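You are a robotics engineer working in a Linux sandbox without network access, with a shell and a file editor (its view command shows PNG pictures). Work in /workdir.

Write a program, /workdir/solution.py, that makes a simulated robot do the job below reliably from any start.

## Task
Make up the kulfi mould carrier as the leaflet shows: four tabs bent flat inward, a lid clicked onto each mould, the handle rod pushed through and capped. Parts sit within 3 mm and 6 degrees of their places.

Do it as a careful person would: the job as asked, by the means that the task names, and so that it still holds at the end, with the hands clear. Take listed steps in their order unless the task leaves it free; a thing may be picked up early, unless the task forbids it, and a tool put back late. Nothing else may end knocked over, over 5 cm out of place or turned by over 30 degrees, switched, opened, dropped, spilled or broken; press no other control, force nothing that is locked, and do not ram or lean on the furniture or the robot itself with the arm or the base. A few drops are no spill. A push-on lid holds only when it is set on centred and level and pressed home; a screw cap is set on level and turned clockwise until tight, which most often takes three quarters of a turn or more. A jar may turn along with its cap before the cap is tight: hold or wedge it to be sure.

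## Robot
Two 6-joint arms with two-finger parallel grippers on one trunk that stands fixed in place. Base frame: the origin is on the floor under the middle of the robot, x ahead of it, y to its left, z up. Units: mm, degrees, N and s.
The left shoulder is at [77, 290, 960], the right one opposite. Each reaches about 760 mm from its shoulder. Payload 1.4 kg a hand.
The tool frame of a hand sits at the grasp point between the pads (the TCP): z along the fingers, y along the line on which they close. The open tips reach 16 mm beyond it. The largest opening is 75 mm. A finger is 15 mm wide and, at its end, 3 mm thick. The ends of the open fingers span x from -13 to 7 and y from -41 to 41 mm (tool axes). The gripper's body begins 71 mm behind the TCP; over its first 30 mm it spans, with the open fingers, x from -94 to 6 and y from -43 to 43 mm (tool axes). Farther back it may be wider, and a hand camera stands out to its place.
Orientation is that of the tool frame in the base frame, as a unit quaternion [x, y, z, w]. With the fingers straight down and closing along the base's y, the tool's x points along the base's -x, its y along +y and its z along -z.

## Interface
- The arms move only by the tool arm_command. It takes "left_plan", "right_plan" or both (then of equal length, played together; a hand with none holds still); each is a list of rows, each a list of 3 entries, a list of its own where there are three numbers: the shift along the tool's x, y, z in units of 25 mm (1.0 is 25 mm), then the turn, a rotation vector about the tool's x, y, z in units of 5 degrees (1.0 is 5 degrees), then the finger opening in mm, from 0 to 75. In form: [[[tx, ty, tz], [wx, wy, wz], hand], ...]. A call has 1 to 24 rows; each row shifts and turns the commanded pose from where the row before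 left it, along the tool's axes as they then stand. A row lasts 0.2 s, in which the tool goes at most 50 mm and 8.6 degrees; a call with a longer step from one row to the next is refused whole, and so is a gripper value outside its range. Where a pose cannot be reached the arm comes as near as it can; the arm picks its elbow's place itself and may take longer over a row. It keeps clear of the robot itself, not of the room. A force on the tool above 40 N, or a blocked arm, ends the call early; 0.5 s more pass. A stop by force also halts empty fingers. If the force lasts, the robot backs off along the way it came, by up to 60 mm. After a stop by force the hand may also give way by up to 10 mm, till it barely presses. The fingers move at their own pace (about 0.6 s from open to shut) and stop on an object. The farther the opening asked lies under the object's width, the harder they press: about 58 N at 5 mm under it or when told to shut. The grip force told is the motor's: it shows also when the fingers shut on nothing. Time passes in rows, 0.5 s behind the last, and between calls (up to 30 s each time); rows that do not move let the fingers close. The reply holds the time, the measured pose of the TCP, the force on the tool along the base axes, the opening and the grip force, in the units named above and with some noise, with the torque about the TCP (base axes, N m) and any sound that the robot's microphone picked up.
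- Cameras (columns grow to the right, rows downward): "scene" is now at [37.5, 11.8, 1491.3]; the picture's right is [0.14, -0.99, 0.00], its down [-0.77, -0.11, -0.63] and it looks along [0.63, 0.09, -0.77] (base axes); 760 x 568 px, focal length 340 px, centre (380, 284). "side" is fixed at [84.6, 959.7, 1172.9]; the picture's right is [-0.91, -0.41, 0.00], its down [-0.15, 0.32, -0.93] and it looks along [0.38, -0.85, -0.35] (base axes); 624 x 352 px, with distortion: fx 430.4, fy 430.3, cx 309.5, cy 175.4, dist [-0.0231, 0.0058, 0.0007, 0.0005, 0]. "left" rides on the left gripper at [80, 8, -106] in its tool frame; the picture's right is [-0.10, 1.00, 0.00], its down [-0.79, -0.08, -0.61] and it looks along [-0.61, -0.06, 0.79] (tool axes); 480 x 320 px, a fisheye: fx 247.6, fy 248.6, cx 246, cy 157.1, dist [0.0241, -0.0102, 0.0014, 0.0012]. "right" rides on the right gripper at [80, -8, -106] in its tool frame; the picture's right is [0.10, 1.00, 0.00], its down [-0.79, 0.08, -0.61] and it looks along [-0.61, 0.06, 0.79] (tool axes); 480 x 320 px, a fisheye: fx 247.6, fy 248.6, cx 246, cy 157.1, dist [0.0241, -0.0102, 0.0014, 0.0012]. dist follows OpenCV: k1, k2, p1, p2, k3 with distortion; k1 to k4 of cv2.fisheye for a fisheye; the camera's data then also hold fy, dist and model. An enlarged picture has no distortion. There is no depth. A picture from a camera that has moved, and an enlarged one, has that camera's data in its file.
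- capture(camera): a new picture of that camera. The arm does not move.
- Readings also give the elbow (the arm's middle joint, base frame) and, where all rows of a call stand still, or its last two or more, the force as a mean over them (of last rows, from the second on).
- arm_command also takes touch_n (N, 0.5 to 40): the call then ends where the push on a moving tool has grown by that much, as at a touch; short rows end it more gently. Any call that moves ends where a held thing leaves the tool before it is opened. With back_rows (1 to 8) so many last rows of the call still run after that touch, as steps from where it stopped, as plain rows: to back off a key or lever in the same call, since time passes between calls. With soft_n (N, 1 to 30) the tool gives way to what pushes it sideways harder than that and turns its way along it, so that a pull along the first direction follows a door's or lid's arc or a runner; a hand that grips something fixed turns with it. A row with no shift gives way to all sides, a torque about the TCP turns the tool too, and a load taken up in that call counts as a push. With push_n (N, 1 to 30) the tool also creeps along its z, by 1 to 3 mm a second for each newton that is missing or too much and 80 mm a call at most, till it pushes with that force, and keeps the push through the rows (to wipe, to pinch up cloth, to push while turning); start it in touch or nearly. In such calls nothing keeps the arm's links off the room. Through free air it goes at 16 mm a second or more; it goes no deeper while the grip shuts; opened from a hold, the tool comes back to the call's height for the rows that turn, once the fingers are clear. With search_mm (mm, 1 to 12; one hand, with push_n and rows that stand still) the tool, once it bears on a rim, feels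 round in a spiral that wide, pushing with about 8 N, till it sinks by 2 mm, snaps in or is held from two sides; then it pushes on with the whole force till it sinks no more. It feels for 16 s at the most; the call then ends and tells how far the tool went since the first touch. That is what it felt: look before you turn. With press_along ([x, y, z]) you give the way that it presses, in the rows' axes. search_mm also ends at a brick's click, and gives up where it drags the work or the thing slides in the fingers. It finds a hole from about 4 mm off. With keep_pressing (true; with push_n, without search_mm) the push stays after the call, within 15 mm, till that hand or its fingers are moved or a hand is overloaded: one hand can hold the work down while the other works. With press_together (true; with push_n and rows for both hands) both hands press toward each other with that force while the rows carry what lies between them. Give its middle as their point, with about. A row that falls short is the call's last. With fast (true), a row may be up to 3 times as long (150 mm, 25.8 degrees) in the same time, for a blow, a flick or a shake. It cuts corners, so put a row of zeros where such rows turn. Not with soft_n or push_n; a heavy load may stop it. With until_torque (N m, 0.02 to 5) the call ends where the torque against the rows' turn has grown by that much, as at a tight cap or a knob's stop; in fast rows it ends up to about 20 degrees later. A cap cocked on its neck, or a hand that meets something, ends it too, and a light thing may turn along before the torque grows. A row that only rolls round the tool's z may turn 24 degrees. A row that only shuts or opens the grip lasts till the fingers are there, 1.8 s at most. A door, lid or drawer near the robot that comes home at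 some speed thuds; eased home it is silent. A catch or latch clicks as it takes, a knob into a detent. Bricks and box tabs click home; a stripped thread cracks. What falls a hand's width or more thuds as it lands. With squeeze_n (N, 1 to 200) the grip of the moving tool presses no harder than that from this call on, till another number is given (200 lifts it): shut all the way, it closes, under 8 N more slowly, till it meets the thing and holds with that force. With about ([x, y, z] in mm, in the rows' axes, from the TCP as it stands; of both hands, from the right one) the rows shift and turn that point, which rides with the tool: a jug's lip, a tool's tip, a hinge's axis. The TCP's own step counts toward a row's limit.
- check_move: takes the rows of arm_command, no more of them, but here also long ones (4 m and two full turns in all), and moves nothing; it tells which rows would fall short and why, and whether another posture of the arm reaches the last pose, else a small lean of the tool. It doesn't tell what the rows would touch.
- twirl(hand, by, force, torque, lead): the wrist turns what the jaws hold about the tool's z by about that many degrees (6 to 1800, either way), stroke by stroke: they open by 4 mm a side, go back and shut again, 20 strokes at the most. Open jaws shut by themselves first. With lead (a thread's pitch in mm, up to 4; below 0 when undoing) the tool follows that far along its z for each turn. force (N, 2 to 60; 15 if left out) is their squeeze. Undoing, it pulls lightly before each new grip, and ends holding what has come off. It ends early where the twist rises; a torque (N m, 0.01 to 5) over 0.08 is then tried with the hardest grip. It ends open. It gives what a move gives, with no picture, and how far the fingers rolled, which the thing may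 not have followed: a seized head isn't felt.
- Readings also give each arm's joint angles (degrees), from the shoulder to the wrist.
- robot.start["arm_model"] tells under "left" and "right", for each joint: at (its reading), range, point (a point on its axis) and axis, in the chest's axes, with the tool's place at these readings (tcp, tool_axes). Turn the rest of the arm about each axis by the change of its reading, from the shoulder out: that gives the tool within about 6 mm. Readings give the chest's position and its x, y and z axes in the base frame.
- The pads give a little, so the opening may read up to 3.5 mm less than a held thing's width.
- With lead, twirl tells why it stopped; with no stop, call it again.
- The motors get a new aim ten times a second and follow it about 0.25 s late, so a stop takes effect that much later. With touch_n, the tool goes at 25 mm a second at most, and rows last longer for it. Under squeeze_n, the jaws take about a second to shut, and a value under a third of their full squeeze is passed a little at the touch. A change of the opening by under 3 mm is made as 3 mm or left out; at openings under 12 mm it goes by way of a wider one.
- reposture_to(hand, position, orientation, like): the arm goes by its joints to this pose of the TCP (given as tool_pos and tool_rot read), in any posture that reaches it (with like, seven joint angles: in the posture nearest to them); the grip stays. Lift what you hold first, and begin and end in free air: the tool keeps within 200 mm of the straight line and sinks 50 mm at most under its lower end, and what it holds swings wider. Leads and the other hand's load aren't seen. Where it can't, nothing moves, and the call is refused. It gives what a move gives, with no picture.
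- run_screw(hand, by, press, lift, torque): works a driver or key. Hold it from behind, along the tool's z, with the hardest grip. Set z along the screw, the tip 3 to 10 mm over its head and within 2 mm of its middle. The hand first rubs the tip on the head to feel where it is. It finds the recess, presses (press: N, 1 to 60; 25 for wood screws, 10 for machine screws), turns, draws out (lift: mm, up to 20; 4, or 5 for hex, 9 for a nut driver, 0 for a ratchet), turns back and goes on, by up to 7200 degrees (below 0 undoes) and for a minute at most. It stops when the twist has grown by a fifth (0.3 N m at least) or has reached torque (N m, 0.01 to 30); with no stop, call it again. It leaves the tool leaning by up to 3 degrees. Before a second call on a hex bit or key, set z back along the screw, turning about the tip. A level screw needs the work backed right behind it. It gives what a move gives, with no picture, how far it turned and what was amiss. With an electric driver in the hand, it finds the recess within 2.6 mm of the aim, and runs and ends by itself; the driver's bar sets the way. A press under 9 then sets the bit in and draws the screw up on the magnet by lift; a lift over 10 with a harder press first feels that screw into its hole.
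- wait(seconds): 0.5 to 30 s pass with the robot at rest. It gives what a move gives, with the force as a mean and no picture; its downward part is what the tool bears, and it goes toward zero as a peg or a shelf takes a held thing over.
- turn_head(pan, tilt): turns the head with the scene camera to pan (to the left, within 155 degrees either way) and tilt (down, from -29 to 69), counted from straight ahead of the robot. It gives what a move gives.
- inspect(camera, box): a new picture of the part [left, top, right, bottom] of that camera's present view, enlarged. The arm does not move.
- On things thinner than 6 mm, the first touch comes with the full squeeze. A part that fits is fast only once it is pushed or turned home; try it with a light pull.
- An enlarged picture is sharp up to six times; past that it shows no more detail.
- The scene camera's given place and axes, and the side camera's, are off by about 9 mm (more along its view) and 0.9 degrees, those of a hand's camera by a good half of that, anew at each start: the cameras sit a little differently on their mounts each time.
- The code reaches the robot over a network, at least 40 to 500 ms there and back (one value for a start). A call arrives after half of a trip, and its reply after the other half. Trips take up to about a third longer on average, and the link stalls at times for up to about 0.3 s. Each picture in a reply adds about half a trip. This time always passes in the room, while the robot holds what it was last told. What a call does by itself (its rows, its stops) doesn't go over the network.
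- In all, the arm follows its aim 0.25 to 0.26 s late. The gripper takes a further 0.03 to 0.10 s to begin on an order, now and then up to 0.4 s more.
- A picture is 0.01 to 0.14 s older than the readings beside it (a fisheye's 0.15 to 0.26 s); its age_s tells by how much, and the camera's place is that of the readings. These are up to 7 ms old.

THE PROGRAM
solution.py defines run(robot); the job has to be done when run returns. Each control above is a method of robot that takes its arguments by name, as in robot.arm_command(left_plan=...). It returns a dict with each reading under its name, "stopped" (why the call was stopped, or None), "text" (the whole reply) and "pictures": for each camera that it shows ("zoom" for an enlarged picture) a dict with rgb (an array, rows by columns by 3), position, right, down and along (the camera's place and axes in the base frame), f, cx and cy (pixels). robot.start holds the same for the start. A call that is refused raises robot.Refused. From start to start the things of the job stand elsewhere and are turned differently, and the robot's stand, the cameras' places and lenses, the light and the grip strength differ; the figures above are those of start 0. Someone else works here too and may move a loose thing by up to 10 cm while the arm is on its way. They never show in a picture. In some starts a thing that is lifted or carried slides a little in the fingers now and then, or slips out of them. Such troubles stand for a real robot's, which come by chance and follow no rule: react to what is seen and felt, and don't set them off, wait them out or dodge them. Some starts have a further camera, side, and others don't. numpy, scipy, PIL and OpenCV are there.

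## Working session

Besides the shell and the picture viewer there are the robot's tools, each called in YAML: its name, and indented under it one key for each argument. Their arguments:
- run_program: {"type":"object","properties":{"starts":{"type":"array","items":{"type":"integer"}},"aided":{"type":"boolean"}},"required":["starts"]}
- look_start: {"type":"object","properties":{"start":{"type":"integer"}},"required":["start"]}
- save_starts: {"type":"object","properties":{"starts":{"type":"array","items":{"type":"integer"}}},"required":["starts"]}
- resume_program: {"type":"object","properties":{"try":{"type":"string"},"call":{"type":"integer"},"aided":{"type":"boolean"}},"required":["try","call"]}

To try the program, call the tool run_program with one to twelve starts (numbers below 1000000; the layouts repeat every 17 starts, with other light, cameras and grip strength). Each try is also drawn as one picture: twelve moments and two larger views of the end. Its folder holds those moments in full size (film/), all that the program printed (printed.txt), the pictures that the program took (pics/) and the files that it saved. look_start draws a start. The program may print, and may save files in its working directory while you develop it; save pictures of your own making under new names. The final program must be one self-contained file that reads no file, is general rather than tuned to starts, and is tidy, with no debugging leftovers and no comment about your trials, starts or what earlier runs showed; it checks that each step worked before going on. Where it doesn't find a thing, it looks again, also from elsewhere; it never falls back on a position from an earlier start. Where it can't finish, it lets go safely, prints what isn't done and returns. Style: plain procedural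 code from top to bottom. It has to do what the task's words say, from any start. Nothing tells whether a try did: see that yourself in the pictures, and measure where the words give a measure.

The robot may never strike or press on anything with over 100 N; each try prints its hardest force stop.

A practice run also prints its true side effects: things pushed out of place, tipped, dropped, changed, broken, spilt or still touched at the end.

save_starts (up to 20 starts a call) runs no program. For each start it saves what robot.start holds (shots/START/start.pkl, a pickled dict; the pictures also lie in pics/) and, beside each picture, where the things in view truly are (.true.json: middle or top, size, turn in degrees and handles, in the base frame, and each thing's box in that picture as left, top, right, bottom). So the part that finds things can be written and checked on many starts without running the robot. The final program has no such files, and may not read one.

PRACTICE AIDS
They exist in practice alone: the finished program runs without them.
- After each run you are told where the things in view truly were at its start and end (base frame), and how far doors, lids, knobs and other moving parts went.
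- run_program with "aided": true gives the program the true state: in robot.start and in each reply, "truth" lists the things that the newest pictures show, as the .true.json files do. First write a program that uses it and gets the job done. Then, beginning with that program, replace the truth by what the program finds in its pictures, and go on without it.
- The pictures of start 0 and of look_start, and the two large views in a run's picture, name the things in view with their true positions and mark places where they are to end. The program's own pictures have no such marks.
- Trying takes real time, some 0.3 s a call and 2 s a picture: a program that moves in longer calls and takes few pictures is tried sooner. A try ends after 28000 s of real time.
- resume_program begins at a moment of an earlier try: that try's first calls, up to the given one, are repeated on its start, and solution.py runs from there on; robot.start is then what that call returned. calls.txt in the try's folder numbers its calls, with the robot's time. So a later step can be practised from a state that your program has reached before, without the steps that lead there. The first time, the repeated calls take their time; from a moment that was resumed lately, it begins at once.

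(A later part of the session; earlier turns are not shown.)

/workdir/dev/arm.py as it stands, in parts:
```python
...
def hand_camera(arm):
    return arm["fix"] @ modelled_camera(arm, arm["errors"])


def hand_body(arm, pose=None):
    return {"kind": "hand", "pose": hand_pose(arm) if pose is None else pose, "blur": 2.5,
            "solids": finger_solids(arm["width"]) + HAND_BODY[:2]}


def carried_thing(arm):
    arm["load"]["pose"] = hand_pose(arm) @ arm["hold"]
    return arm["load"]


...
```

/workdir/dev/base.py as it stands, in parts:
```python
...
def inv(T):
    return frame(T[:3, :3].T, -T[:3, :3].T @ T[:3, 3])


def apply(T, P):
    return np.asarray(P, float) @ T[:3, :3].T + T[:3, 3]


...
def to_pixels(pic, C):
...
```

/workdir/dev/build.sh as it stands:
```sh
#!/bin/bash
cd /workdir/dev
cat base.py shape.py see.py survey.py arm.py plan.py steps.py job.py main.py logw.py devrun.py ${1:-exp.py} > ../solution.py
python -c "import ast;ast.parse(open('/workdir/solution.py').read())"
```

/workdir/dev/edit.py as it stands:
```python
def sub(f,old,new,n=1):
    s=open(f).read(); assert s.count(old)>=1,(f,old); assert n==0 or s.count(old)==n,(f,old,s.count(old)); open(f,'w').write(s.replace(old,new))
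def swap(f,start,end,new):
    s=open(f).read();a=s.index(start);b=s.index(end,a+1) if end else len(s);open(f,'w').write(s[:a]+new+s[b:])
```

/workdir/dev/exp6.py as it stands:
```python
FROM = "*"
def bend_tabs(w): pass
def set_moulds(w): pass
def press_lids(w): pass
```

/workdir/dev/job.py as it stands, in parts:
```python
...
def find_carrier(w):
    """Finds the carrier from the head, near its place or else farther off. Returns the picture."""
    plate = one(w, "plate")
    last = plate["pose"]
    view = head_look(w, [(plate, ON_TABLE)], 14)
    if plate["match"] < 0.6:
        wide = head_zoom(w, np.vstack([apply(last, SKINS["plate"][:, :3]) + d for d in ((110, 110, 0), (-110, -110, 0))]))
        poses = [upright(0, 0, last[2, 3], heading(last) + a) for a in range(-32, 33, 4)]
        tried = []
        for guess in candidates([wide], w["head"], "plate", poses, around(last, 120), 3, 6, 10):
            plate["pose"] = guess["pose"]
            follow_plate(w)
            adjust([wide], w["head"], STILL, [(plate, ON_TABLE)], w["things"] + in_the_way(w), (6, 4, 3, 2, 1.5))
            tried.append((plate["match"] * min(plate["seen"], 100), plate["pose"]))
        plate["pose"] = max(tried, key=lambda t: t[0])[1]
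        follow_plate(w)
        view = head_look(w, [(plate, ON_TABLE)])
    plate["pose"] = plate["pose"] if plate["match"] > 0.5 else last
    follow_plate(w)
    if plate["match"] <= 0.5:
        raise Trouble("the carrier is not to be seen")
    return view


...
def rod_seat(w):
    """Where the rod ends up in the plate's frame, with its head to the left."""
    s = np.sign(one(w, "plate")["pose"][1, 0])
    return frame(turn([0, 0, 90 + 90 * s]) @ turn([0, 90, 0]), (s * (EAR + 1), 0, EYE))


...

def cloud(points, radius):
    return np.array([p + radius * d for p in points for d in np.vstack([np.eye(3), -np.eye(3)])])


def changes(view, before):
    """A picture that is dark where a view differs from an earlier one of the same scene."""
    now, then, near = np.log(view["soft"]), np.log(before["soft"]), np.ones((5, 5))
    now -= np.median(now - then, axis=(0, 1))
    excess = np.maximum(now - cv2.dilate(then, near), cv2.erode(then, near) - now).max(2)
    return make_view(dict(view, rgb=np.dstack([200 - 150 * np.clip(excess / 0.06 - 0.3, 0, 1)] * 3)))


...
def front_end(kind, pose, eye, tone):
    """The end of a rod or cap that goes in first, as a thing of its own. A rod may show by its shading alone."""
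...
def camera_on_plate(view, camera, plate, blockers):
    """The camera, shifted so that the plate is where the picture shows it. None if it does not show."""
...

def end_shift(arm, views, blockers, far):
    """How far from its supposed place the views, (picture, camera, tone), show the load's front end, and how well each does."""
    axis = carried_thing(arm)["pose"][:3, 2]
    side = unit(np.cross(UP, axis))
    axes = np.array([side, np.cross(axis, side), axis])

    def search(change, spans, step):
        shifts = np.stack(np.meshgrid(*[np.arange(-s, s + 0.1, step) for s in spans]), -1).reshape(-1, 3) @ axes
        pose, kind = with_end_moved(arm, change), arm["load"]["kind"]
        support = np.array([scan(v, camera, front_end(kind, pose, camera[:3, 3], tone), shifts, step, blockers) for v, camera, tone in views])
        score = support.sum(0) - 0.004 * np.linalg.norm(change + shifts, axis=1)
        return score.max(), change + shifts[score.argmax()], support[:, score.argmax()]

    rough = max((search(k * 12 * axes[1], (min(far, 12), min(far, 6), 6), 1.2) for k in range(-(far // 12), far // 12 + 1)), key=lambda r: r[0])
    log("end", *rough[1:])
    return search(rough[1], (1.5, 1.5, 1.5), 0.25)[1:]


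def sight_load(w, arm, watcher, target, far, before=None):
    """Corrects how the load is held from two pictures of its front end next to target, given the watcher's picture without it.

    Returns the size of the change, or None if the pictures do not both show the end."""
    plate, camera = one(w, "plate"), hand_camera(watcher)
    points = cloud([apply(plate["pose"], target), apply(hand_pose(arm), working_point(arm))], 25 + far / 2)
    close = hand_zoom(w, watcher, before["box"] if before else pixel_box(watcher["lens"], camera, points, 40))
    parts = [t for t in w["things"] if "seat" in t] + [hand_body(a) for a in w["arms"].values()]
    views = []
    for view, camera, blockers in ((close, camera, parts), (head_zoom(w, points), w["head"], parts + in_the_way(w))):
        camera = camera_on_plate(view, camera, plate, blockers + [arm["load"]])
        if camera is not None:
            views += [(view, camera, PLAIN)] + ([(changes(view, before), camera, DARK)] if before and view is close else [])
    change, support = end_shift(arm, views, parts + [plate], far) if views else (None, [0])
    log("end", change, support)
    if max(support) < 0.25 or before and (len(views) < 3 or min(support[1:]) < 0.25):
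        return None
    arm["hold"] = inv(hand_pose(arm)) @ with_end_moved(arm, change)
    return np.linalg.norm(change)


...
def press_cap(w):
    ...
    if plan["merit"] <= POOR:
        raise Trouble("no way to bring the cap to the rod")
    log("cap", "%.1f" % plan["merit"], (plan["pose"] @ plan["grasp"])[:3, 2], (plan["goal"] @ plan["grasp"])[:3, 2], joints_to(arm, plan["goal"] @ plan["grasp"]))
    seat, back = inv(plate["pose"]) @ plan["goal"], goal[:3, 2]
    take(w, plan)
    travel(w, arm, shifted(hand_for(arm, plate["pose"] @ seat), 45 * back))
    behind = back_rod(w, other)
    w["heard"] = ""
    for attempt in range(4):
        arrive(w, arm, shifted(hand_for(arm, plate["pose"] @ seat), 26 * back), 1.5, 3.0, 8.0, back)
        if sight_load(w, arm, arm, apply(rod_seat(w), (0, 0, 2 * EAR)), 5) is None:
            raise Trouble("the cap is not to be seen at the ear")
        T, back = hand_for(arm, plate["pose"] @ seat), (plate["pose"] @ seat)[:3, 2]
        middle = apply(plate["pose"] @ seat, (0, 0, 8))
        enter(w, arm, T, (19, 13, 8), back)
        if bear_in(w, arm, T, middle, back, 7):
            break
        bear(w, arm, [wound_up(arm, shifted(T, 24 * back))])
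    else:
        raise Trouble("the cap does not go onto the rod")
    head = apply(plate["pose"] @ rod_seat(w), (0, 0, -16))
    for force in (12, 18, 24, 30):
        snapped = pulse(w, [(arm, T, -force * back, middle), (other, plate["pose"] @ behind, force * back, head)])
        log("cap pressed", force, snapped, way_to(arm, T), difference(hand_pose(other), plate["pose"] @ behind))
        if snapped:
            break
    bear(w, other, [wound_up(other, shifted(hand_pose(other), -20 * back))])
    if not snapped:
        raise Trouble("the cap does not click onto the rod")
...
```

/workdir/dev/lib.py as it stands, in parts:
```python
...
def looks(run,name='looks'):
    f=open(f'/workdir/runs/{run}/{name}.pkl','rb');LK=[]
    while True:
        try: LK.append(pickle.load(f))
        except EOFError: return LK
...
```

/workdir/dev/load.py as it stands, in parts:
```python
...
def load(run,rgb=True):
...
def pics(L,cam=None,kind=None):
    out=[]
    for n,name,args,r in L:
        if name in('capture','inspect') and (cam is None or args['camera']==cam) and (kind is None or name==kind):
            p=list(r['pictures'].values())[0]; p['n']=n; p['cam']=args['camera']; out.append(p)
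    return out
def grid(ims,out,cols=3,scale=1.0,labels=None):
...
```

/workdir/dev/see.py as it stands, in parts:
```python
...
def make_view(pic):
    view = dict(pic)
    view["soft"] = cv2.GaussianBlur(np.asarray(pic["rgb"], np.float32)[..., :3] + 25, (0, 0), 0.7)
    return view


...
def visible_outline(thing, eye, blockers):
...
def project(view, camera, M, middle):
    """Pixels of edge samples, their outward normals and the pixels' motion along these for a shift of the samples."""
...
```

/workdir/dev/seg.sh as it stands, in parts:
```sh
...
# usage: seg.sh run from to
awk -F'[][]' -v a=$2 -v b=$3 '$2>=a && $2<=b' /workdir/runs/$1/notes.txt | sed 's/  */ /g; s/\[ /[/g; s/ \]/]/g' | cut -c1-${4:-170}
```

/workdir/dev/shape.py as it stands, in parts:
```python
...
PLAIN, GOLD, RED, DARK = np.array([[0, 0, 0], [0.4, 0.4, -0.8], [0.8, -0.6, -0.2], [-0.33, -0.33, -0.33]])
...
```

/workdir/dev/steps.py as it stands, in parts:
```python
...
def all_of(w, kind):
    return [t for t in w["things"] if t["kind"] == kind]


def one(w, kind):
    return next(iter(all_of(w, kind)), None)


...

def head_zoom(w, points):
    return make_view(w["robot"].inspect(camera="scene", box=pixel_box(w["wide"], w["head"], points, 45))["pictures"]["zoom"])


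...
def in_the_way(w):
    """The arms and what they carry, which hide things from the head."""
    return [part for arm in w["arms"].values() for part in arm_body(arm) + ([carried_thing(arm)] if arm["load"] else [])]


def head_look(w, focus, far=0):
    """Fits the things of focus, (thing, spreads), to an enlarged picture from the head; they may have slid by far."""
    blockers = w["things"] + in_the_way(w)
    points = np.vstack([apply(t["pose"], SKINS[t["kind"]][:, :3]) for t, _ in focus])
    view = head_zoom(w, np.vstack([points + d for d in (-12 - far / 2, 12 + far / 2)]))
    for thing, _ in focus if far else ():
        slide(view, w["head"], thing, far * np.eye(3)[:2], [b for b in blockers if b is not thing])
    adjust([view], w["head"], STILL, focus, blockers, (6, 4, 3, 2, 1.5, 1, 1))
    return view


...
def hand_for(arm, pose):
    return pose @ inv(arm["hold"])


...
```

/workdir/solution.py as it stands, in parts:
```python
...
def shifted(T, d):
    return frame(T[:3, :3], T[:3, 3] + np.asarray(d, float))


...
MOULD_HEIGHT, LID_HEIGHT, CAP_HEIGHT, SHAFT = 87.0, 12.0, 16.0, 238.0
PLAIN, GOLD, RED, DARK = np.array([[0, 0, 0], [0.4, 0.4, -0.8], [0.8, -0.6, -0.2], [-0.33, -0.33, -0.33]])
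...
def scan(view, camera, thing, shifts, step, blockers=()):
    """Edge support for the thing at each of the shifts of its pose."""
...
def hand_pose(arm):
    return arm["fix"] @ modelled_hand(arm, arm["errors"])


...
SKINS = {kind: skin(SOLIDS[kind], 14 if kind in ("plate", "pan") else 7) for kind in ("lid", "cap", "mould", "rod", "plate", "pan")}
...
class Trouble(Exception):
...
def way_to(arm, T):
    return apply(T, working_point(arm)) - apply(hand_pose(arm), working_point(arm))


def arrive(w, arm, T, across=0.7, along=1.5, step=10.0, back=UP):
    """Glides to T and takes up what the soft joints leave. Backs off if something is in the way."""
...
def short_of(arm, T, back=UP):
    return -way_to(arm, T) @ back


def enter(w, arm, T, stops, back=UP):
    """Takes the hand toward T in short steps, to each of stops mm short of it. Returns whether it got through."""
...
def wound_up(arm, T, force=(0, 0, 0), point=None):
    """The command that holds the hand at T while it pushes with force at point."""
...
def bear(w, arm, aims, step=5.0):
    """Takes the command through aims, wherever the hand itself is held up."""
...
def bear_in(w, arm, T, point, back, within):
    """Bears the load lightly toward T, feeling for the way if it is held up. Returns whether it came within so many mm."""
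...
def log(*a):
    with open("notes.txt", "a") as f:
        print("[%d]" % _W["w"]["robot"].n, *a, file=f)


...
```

```bash
cd /workdir/dev; for s in 22 24 31 20; do echo == $s; grep -E "end|eye|pulse|cap pressed|TROUBLE|TEXT|bear in|felt|backed|seat cap" ../runs/031_start$s/notes.txt | sed 's/  */ /g; s/\[ /[/g; s/ \]/]/g' | grep -v "on plate" | cut -c1-150 | tail -42; done 2>&1 | head -130
```

```text
== 22
[151] surveyed {}
[170] end [3.6 4.81 -2.39] [0.57 0.41 0.27]
[170] end [4.1 3.31 -2.64] [0.76 0.74 0.27]
[173] end [6. 6. -1.2] [0.49 0.27 0.63]
[173] end [6. 6.75 -0.7] [0.67 0.61 0.76]
[177] end [0. 1.2 -0.] [0.53 0.35 0.66]
[177] end [-0.25 0.7 -0.] [0.71 0.64 0.73]
[180] before eye [0.97 -4.6 -0.1] [-0.1 0.7 -0.7]
[184] end [0.6 -0. -0.6] [0.36 0.28 0.64]
[184] end [0.35 -0.25 -0.35] [0.55 0.47 0.69]
[184] eye [-0.14 11.36 0.11] [2. 1.2 -0.3]
[195] end [-1.2 -0.02 1.2] [0.4 0.38 0.63]
[195] end [-1.2 -0.02 1.2] [0.57 0.52 0.68]
[196] before eye [-0.5 -5.82 -0.47] [1.5 0.7 0.]
[200] end [0.6 0.01 -0.6] [0.41 0.32 0.46]
[200] end [-0.15 -0.5 -0.85] [0.61 0.48 0.55]
[200] eye [0.09 10.83 1.32] [-1.8 0.4 -1.2]
[240] backed [0.31 0.51 -0.98 -0.47 0.39 -0.1]
[245] end [1.02 1.18 1.] [0.17 0.43]
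[245] end [0.77 1.19 0.25] [0.33 0.55]
[251] bear in [-3.18 5.03 -0.17]
[252] pulse 1
[253] cap pressed 12 False [-4.56 4.46 0.77] [-0.24 7.16 -1.69 1.48 0.34 0.22]
[254] pulse 1
[255] cap pressed 18 False [-1.81 3.13 0.74] [-0.37 6.92 -1.63 1.56 -0.02 0.15]
[256] pulse 1
[257] cap pressed 24 False [-1.89 2.5 0.75] [1.3 7.22 -1.55 1.57 -0.08 0.23]
[258] pulse 1
[259] TEXT stopped in row 13 (left hand): the arm was blocked (hand on something outside); the commanded pose is now the measured one
[259] cap pressed 30 False [4.82 1.25 3.53] [2.25 15.4 -3.98 4.74 -0.38 -0.56]
[260] TROUBLE the cap does not click onto the rod ['press_cap']
[278] surveyed {}
[297] backed [0.23 0.21 0.62 -0.46 -0.08 -0.01]
[300] end [-1.35 1.26 1.] [0.16 0.4]
[300] end [-2.11 1.04 1.] [0.3 0.53]
[305] bear in [1.45 -0.03 0.72]
[306] pulse 1
[307] TEXT heard: snap
[307] cap pressed 12 True [0.64 -0.42 0.91] [1.13 1.76 1.12 0.03 -0.23 0.08]
[315] seat cap True 1.00/40 [0.02 -1.43 -0.46]
== 24
[98] surveyed {}
[122] end [-2.4 -0. 7.2] [0.57 0.53 0.64]
[122] end [-3.15 -0.75 6.95] [0.83 0.78 0.81]
[126] end [-0. -0. 0.] [0.57 0.52 0.66]
[126] end [-0. -0.25 0.25] [0.85 0.78 0.78]
[128] before eye [-0.47 -4.65 -0.17] [0.8 0.8 -1.6]
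[132] end [-1.8 -1.2 3.] [0.2 0.06 0.61]
[132] end [-2.55 -1.95 4.] [0.29 0.08 0.75]
[132] eye [-0.59 11.64 -0.19] [0.3 1.2 -0.1]
[144] end [-1.2 -0.01 -1.2] [0.4 0.46 0.53]
[144] end [-0.7 -0.01 -0.95] [0.6 0.69 0.72]
[147] before eye [0.29 -4.22 0.18] [-1. 0.8 -0.5]
[151] end [0.6 0. -0.6] [0.27 0.3 0.48]
[151] end [0.1 -0. -0.6] [0.48 0.5 0.61]
[151] eye [0.26 11.82 0.77] [-1.1 0.4 -0.7]
[190] backed [-0.94 0.34 -0.28 -0.44 0.31 0.07]
[193] end [2.2 0.03 -1.4] [0.19 0.34]
[193] end [2.2 0.27 -1.65] [0.3 0.49]
[200] bear in [-1.64 5.91 -1.74]
[201] pulse 1
[202] cap pressed 12 False [-3.1 6.32 -1.59] [-0.79 5.31 -1.12 1.36 0.32 0.36]
[203] pulse 1
[204] cap pressed 18 False [-2.25 4.62 -1.44] [-0.9 5.97 -1.15 1.76 0.27 0.49]
[205] pulse 1
[206] cap pressed 24 False [-1.49 3.12 -2.51] [-0.5 5.38 -1.35 1.44 0.13 0.29]
[207] pulse 1
[208] cap pressed 30 False [-0.9 1.26 -2.55] [-1.38 -2.22 -1.26 -0.58 0.47 0.23]
[209] TROUBLE the cap does not click onto the rod ['press_cap']
[227] surveyed {}
[242] backed [0.1 0.04 -0.58 -0.28 0. 0.18]
[245] end [2.17 1.26 -1.4] [0.19 0.35]
[245] end [2.41 1.52 -1.15] [0.3 0.47]
[249] bear in [-0.46 0.33 0.13]
[250] pulse 1
[251] TEXT heard: snap
[251] cap pressed 12 True [-0.88 -0.37 0.85] [-0.09 -0.08 -0.74 0.05 -0. -0.11]
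[259] seat cap False 1.00/6 [0.01 -0.17 -0.]
[259] TROUBLE a cap is not on the carrier ['press_cap', 'confirm']
[264] seat cap True 1.00/8 [0. -0.25 -0.]
[264] surveyed {}
== 31
[101] surveyed {}
[123] end [2.4 -0.01 0.] [0.34 0.43 0.64]
[123] end [3.65 0.24 -0.25] [0.55 0.62 0.8]
[126] end [0. -0. -1.2] [0.44 0.37 0.65]
[126] end [-0. 0.5 -1.45] [0.63 0.5 0.79]
[131] before eye [-0.05 -4.03 -0.42] [-0.5 1.2 -1.]
[135] end [0.6 -0. 0.6] [0.35 0.35 0.64]
[135] end [0.6 -0.25 0.6] [0.57 0.58 0.75]
[135] eye [0.51 11.7 1.85] [0.1 1.5 -2.4]
[146] end [-1.2 -0. 0.] [0.34 0.28 0.58]
[146] end [-0.95 0. -0.5] [0.53 0.49 0.68]
[148] before eye [0.26 -3.29 0.5] [0.2 -0.9 -1.8]
[152] end [-1.8 -1.21 -0.59] [0.31 0.27 0.5]
[152] end [-1.55 -0.71 -1.09] [0.61 0.52 0.59]
[152] eye [0.77 12.16 1.19] [2.9 0.8 -3.4]
[194] backed [-0.98 0.12 -1.48 -0.52 0.48 -0.13]
[197] end [-2.6 0. 4.6] [0.11 0.3]
[197] end [-2.35 0.26 3.35] [0.09 0.42]
[203] bear in [-0.69 4.71 1.64]
[204] pulse 1
[205] cap pressed 12 False [-3.24 6.71 2.64] [-0.48 4.45 -1.88 1.02 0.2 0.15]
[206] pulse 1
[207] cap pressed 18 False [-2.24 3.79 3.11] [-0.04 4.56 -2.12 1.11 0.12 0.06]
[208] pulse 1
[209] cap pressed 24 False [-2.37 3.15 3.36] [0.3 4.36 -2.23 1.02 0.41 0.02]
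[210] pulse 1
[211] cap pressed 30 False [-2.02 2.77 4.94] [1.32 3.49 -1.98 0.7 -0.3 -0.]
[212] TROUBLE the cap does not click onto the rod ['press_cap']
[229] surveyed {}
[243] backed [-0.62 -0.15 -0.35 -0.33 0.15 0.27]
[246] end [-0.2 1.2 1.] [0.14 0.33]
[246] end [-0.7 1.2 0.5] [0.27 0.42]
[250] bear in [0.57 0.13 0.56]
[251] pulse 1
[252] TEXT heard: snap
[252] cap pressed 12 True [-0.43 -0.07 0.1] [-0.75 -1.35 -0.73 -0.25 0.26 0.21]
[260] seat cap True 1.00/29 [-0.01 -0.41 -0.49]
== 20
[106] surveyed {}
[126] end [1.2 -0.01 -4.8] [0.42 0.36 0.64]
[126] end [0.46 -1.02 -4.8] [0.64 0.59 0.78]
[130] end [-0. -0. 0.] [0.54 0.5 0.71]
[130] end [0. -0. 0.25] [0.77 0.72 0.82]
[134] before eye [-0.61 -5. -0.46] [0.3 0.4 -0.1]
[138] end [-0.6 -0. -0.6] [0.32 0.31 0.65]
[138] end [-0.6 -0.25 -0.1] [0.58 0.69 0.79]
[138] eye [0.53 11.4 1.67] [-1.6 -2. -1.3]
```

```bash
cd /workdir/dev; for s in 028_start28 028_start29 028_start25 028_start26 028_start32 028_start50 031_start22 031_start24 031_start31 031_start20; do echo == $s; awk '/\] cap [0-9-]/{f=1} f' ../runs/$s/notes.txt | grep -E "\] cap |end|on plate|bear in|felt|load cap" | sed 's/  */ /g; s/\[ /[/g; s/ \]/]/g' | awk '!/pressed (18|24|30)/' | cut -c1-130 | awk '/\] end/{n++; if(n%2) next} 1'; done
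```

```text
== 028_start28
[565] cap 0.9 [0. 0. -1.] [-0.01 1. 0.] [12.67 41.32 127.23 -81.48 11.43 28.14]
[586] on plate 0.00/0 [4.13 3.84 -6.34]
[586] on plate 0.85/72 [1.29 0.33 -0.28]
[586] end [-0.16 0.94 1.39] [0.48]
[592] bear in [0.07 -0.14 -0.78]
[593] cap pressed 12 True [-0.33 -0.02 1.1] [0.04 0.09 -0.5 -0.17 0. 0.12]
== 028_start29
[575] cap -1.5 [0.16 0.07 -0.98] [0.19 0.98 -0.06] [14.37 44.72 134.37 -84.7 22.7 101.94]
[596] on plate 1.00/16 [1.09 -3.26 -1.68]
[596] on plate 0.92/60 [0.9 -2.05 -1.69]
[596] end [-1.14 2.68 2.43] [0.44 0.41]
[603] bear in [-0.44 0.61 0.27]
[604] cap pressed 12 True [1.4 0.46 1.57] [-0.34 -1.72 -1.44 -0.08 0.29 0.23]
== 028_start25
[572] cap 1.7 [0. 0. -1.] [-0.01 1. -0.] [17.82 40.22 125.12 -77.8 15.84 4.08]
[591] on plate 1.00/16 [-0.15 1.83 -0.01]
[591] on plate 0.90/67 [0.57 -1.18 -1.21]
[591] end [1.35 1.2 0.11] [0. 0.47]
[595] bear in [-0.16 5.15 2.64]
[596] cap pressed 12 True [-1.14 0.55 3.77] [1.12 -1.22 -0.98 -0.17 -0.01 -0.1]
== 028_start26
[636] cap 1.8 [0. 0. -1.] [-0.04 1. -0.] [19.21 38.47 129.57 -79.47 17.43 3.11]
[660] on plate 1.00/16 [1.66 1.29 -0.07]
[660] on plate 0.85/80 [1.42 -0.78 0.43]
[660] end [-1.79 1.18 2.43] [0.3 0.52]
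[664] bear in [2.23 -0.99 -0.52]
[665] cap pressed 12 True [1.65 -1.2 0.97] [-0.14 0.18 0.96 -0.02 -0.55 -0.26]
== 028_start32
[572] cap 2.1 [0. 0. -1.] [-0.05 1. -0.] [23.68 36.92 131.76 -82.62 23. -3.5]
[596] on plate 1.00/17 [2.6 3.34 1.08]
[596] on plate 0.91/65 [2.61 1.03 2.59]
[596] end [-2.63 -1.74 1.44] [0.31 0.51]
[600] bear in [0.17 4.01 2.47]
[601] cap pressed 12 True [-1.12 -0.01 0.88] [-0.57 -0.13 -1.14 -0.45 0.1 -0.44]
== 028_start50
[545] cap -1.5 [0.16 0.07 -0.98] [0.16 0.98 -0.09] [15.16 44.31 135.94 -81.34 25.17 106.7]
[567] on plate 0.81/16 [2.22 -2.53 -0.4]
[567] on plate 0.94/53 [2.96 -1.33 -2.02]
[567] end [-1.49 2.42 0.67] [0.51 0.45]
[572] bear in [-0.94 0.03 0.86]
[573] cap pressed 12 True [-0.54 -0.34 1.53] [-0.72 -1.36 -0.95 -0.18 -0.08 -0.25]
== 031_start22
[221] cap 2.0 [0. 0. -1.] [0.02 1. 0.] [21.26 38.44 130.65 -80.49 23.46 1.52]
[245] on plate 0.94/16 [-1.37 2.25 1.55]
[245] on plate 0.99/134 [1.09 0.2 -0.79]
[245] end [0.77 1.19 0.25] [0.33 0.55]
[251] bear in [-3.18 5.03 -0.17]
[253] cap pressed 12 False [-4.56 4.46 0.77] [-0.24 7.16 -1.69 1.48 0.34 0.22]
[267] load cap 0.91 [-0.19 0.28 0.58 -0.09 0.44 0.]
[279] cap 2.1 [-0. 0. -1.] [0.04 1. 0.] [21.69 37.3 132.64 -81.11 25.05 1.41]
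[300] on plate 1.00/16 [1.9 3.08 1.25]
[300] on plate 0.99/127 [2.31 0.29 0.34]
[300] end [-2.11 1.04 1.] [0.3 0.53]
[305] bear in [1.45 -0.03 0.72]
[307] cap pressed 12 True [0.64 -0.42 0.91] [1.13 1.76 1.12 0.03 -0.23 0.08]
== 031_start24
[174] cap 2.0 [0. 0. -1.] [-0.01 1. -0.] [21.11 39.39 127.69 -76.87 21.2 0.79]
[193] on plate 1.00/13 [-2.46 1.26 3.62]
[193] on plate 1.00/108 [-0.15 -1.44 -2.72]
[193] end [2.2 0.27 -1.65] [0.3 0.49]
[200] bear in [-1.64 5.91 -1.74]
[202] cap pressed 12 False [-3.1 6.32 -1.59] [-0.79 5.31 -1.12 1.36 0.32 0.36]
[215] load cap 0.41 [0. 0. 0. 0. 0. 0.]
[228] cap 1.7 [0. 0. -1.] [-0.02 1. -0.] [15.38 38.73 129.97 -78.91 14.75 1.2]
[245] on plate 0.93/14 [-2.4 0.64 3.65]
[245] on plate 0.99/120 [-0.71 -2.49 -2.11]
[245] end [2.41 1.52 -1.15] [0.3 0.47]
[249] bear in [-0.46 0.33 0.13]
[251] cap pressed 12 True [-0.88 -0.37 0.85] [-0.09 -0.08 -0.74 0.05 -0. -0.11]
== 031_start31
[177] cap 1.7 [0. 0. -1.] [0. 1. -0.] [20.29 44.59 115.78 -71.86 20.21 13.16]
[197] on plate 0.81/16 [0.84 2.62 -2.5]
[197] on plate 1.00/116 [1.54 -0.02 -0.4]
[197] end [-2.35 0.26 3.35] [0.09 0.42]
[203] bear in [-0.69 4.71 1.64]
[205] cap pressed 12 False [-3.24 6.71 2.64] [-0.48 4.45 -1.88 1.02 0.2 0.15]
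[219] load cap 0.37 [0. 0. 0. 0. 0. 0.]
[230] cap 1.7 [-0. 0. -1.] [0.01 1. -0.] [20.22 44.65 115.47 -71.6 20.43 13.11]
[246] on plate 1.00/14 [0.72 1.1 1.99]
[246] on plate 0.99/116 [1.12 -1.02 -0.64]
[246] end [-0.7 1.2 0.5] [0.27 0.42]
[250] bear in [0.57 0.13 0.56]
[252] cap pressed 12 True [-0.43 -0.07 0.1] [-0.75 -1.35 -0.73 -0.25 0.26 0.21]
== 031_start20
[176] cap 1.9 [0. -0. -1.] [-0.01 1. 0.] [22.1 38.7 129.78 -81.2 22.31 5.5]
[196] on plate 1.00/14 [-1.23 2.05 3.2]
[196] on plate 1.00/127 [-0.17 -0.93 -0.57]
[196] end [1.26 -0.68 -1.65] [0.36 0.58]
[202] bear in [-2.03 5.31 -3.06]
[204] cap pressed 12 False [-3.48 5.17 -2.69] [0.36 5.9 -0.93 1.48 -0.25 0.6]
[218] load cap 1.00 [1.47 0.31 0.18 -0.11 0.57 0.]
[230] cap 2.0 [-0. 0. -1.] [-0. 1. 0.] [22.27 38.16 130.07 -80.84 22.52 5.39]
[254] on plate 1.00/10 [0.05 -4.51 2.39]
[254] on plate 0.99/130 [-0.18 -1.93 0.25]
[254] end [0.25 0.25 -0.4] [0.55]
[261] bear in [0.63 0.34 0.39]
[263] cap pressed 12 True [-0.65 0.01 0.44] [-0.02 -0.71 -2.06 0.16 0.03 0.34]
```

```bash
cd /workdir/dev; cat > t53.py <<'E'
from lib import *
# overlays of sightings: t53.py cols run:n,n ...
ims=[]
for spec in sys.argv[2:]:
    run,ns=spec.split(':');P={p['n']:p for p in pics(load(run))}
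    for n,w,side,ws,target,far,box_,hold in looks(run,'sights'):
        if str(n) not in ns.split(','): continue
        arm,watcher,plate=w['arms'][side],w['arms'][ws],one(w,'plate');arm['hold']=hold
        parts=[t for t in w['things'] if 'seat' in t]+[hand_body(a) for a in w['arms'].values()]
        for k,c,bl in ((n-1,hand_camera(watcher),parts),(n,w['head'],parts+in_the_way(w))):
            v=make_view(P[k]);c2=camera_on_plate(v,c,plate,bl+[arm['load']]);c=c if c2 is None else c2
            e=front_end(arm['load']['kind'],carried_thing(arm)['pose'],c[:3,3],PLAIN)
            img=v['rgb'].copy()
            for t,col in [(plate,(0,255,0)),(e,(0,255,255))]+[(t,(255,0,255)) for t in all_of(w,'rod')]:
                M=visible_outline(t,c[:3,3],[b for b in parts if b is not t]+[plate]+([arm['load']] if t is not e else []));uv,nn,g,ok=project(v,c,M,None)
                for u in uv[ok]: cv2.circle(img,tuple(int(round(x)) for x in u),1,col,-1)
            u=to_pixels(v,apply(inv(c),apply(plate['pose'],target))).astype(int);H,W=img.shape[:2]
            y0=int(np.clip(u[1]-200,0,max(H-400,0)));x0=int(np.clip(u[0]-200,0,max(W-400,0)))
            ims.append(img[y0:y0+400,x0:x0+400])
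grid(ims,'a.png',int(sys.argv[1]))
E
python t53.py 4 031_start22:245,300 031_start20:196,254 031_start31:197,246
```

```text
(no output)
```

View /workdir/dev/a.png

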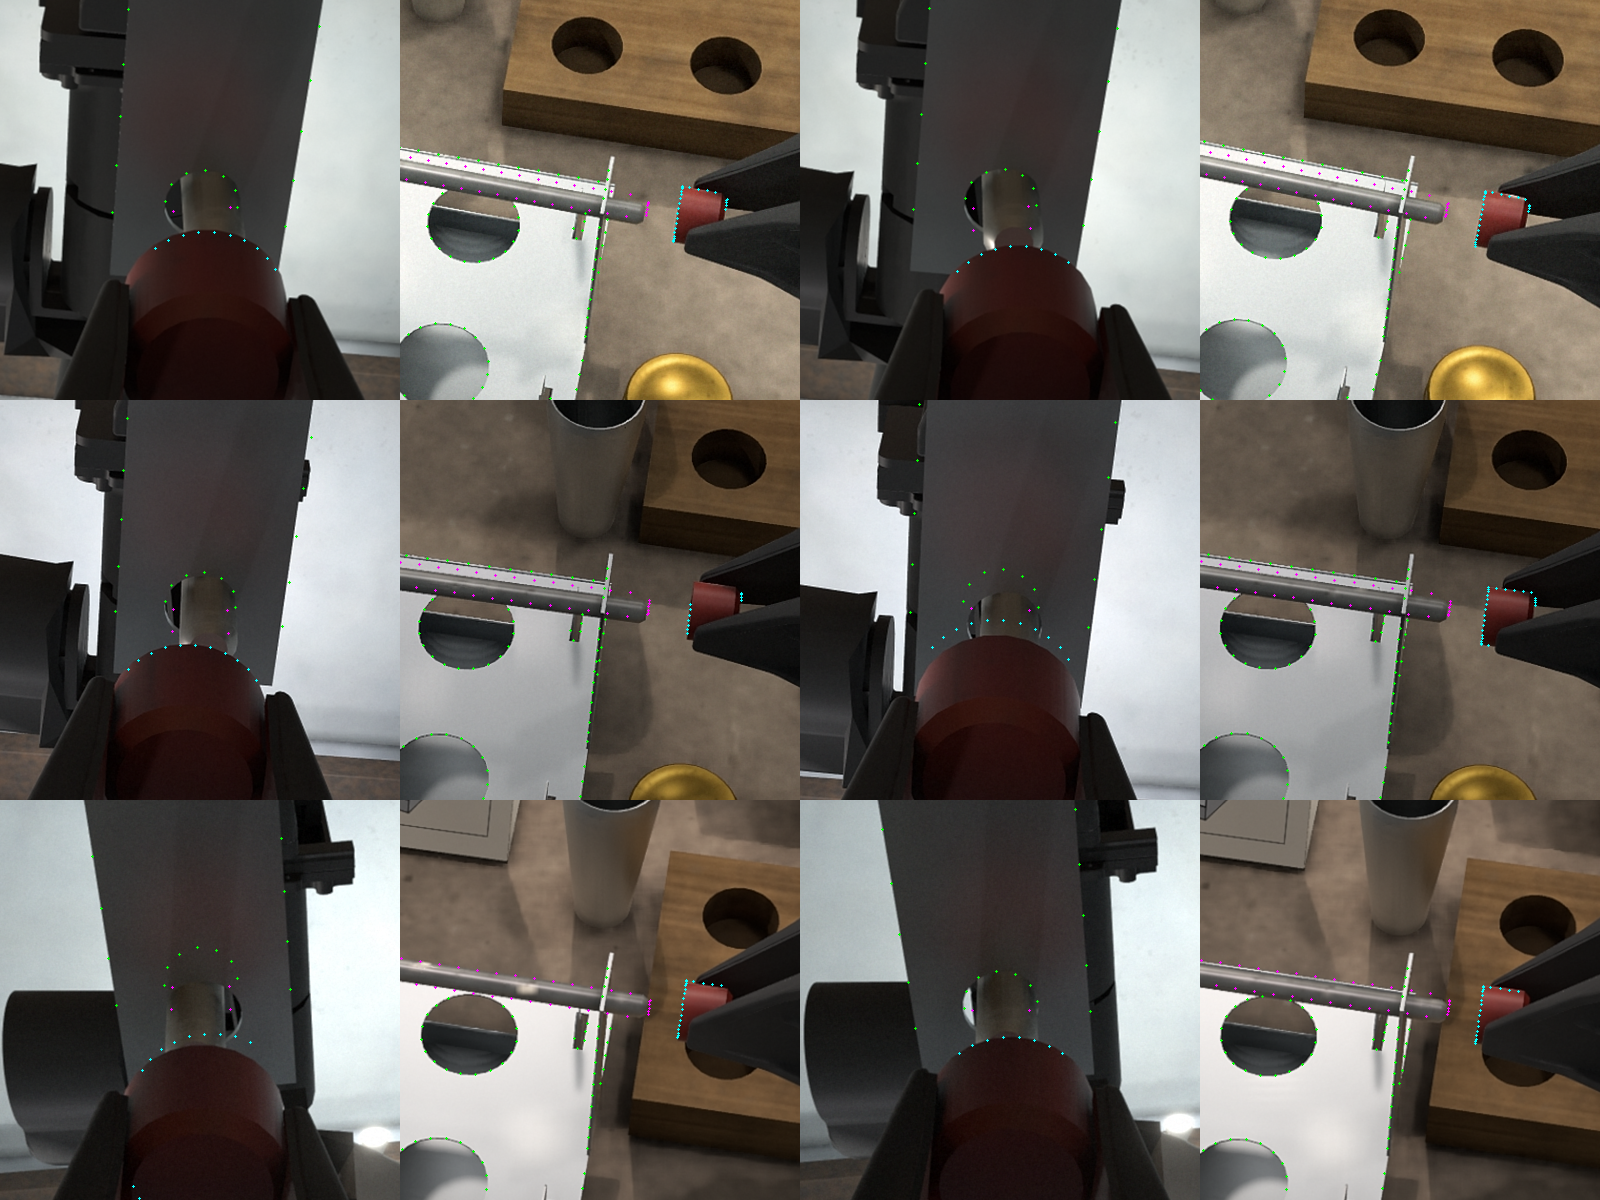

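```bash
cd /workdir/dev
python - <<'E'
from edit import *
swap('job.py','def cloud(points, radius):','def changes(','')
sub('steps.py','def head_zoom(','''def cloud(points, radius):
    return (np.array(points)[:, None] + radius * np.vstack([np.eye(3), -np.eye(3)])).reshape(-1, 3)


def head_zoom(''')
sub('steps.py','view = head_zoom(w, np.vstack([points + d for d in (-12 - far / 2, 12 + far / 2)]))','view = head_zoom(w, cloud(points, 14 + far))')
sub('job.py','wide = head_zoom(w, np.vstack([apply(last, SKINS["plate"][:, :3]) + d for d in ((110, 110, 0), (-110, -110, 0))]))','wide = head_zoom(w, cloud(apply(last, SKINS["plate"][:, :3]), 110))')
sub('job.py','def end_shift(','''def lattice(spans, step):
    return np.stack(np.meshgrid(*[np.arange(-s, s + 0.1, step) for s in spans]), -1).reshape(-1, len(spans))


def camera_on_tip(view, camera, rod, blockers):
    """The camera, shifted so that the tip of the rod, which has play in the eyes, is where the picture shows it."""
    tip, change = front_end("rod", rod["pose"], camera[:3, 3], PLAIN), np.zeros(3)
    for span, step in ((6, 0.8), (1, 0.2)):
        shifts = change + lattice((span, span), step) @ camera[:3, :2].T
        support = scan(view, camera, tip, shifts, step, [b for b in blockers if b is not rod]) - 0.008 * np.linalg.norm(shifts, axis=1)
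        change = shifts[support.argmax()]
    log("on tip %.2f" % support.max(), change)
    return shifted(camera, -change) if support.max() > 0.25 else camera


def end_shift(''')
sub('job.py','shifts = np.stack(np.meshgrid(*[np.arange(-s, s + 0.1, step) for s in spans]), -1).reshape(-1, 3) @ axes\n','shifts = lattice(spans, step) @ axes\n')
sub('job.py','''        if camera is not None:
            views += [(view, camera, PLAIN)] + ([(changes(view, before), camera, DARK)] if before and view is close else [])
''','''        if camera is not None and arm["load"]["kind"] == "cap":
            views.append((view, camera_on_tip(view, camera, one(w, "rod"), blockers + [plate, arm["load"]]), RED))
        elif camera is not None:
            views += [(view, camera, PLAIN)] + ([(changes(view, before), camera, DARK)] if view is close else [])
''')
swap('job.py','''    for attempt in range(4):
        arrive(w, arm, shifted(hand_for(arm, plate["pose"] @ seat), 26''','''    head = apply(plate["pose"] @ rod_seat(w), (0, 0, -16))''','''    for x, z in ((0, 0), (0, 0), (0, 1.5), (0, -1.5), (1.5, 0), (-1.5, 0), (0, 3), (0, -3)):
        arrive(w, arm, shifted(hand_for(arm, plate["pose"] @ seat), 42 * back), 1.5, 3.0, 8.0, back)
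        if sight_load(w, arm, arm, apply(rod_seat(w), (0, 0, SHAFT)), 8) is None:
            raise Trouble("the cap is not to be seen at the ear")
        T, back = shifted(hand_for(arm, plate["pose"] @ seat), (x, 0, z)), (plate["pose"] @ seat)[:3, 2]
        middle, backing = apply(plate["pose"] @ seat, (0, 0, 8)), hand_pose(other)
        enter(w, arm, T, (19, 13, 8), back)
        if bear_in(w, arm, T, middle, back, 2.5) and short_of(other, backing, -back) < 5:
            break
        log("cap butts", way_to(arm, T), way_to(other, backing))
        bear(w, arm, [wound_up(arm, shifted(T, 30 * back))])
        bear(w, other, [wound_up(other, plate["pose"] @ behind, force * back) for force in (3, 1)], 3)
    else:
        raise Trouble("the cap does not go onto the rod")
''')
E
sed -i "s/c2=camera_on_plate(v,c,plate,bl+\[arm\['load'\]\]);c=c if c2 is None else c2/c2=camera_on_plate(v,c,plate,bl+[arm['load']]);c=c if c2 is None else c2;c=camera_on_tip(v,c,one(w,'rod'),bl+[plate,arm['load']]) if arm['load']['kind']=='cap' else c/" t53.py
./build.sh exp6.py; cp ../solution.py old/032.py
```

```text
(no output)
```

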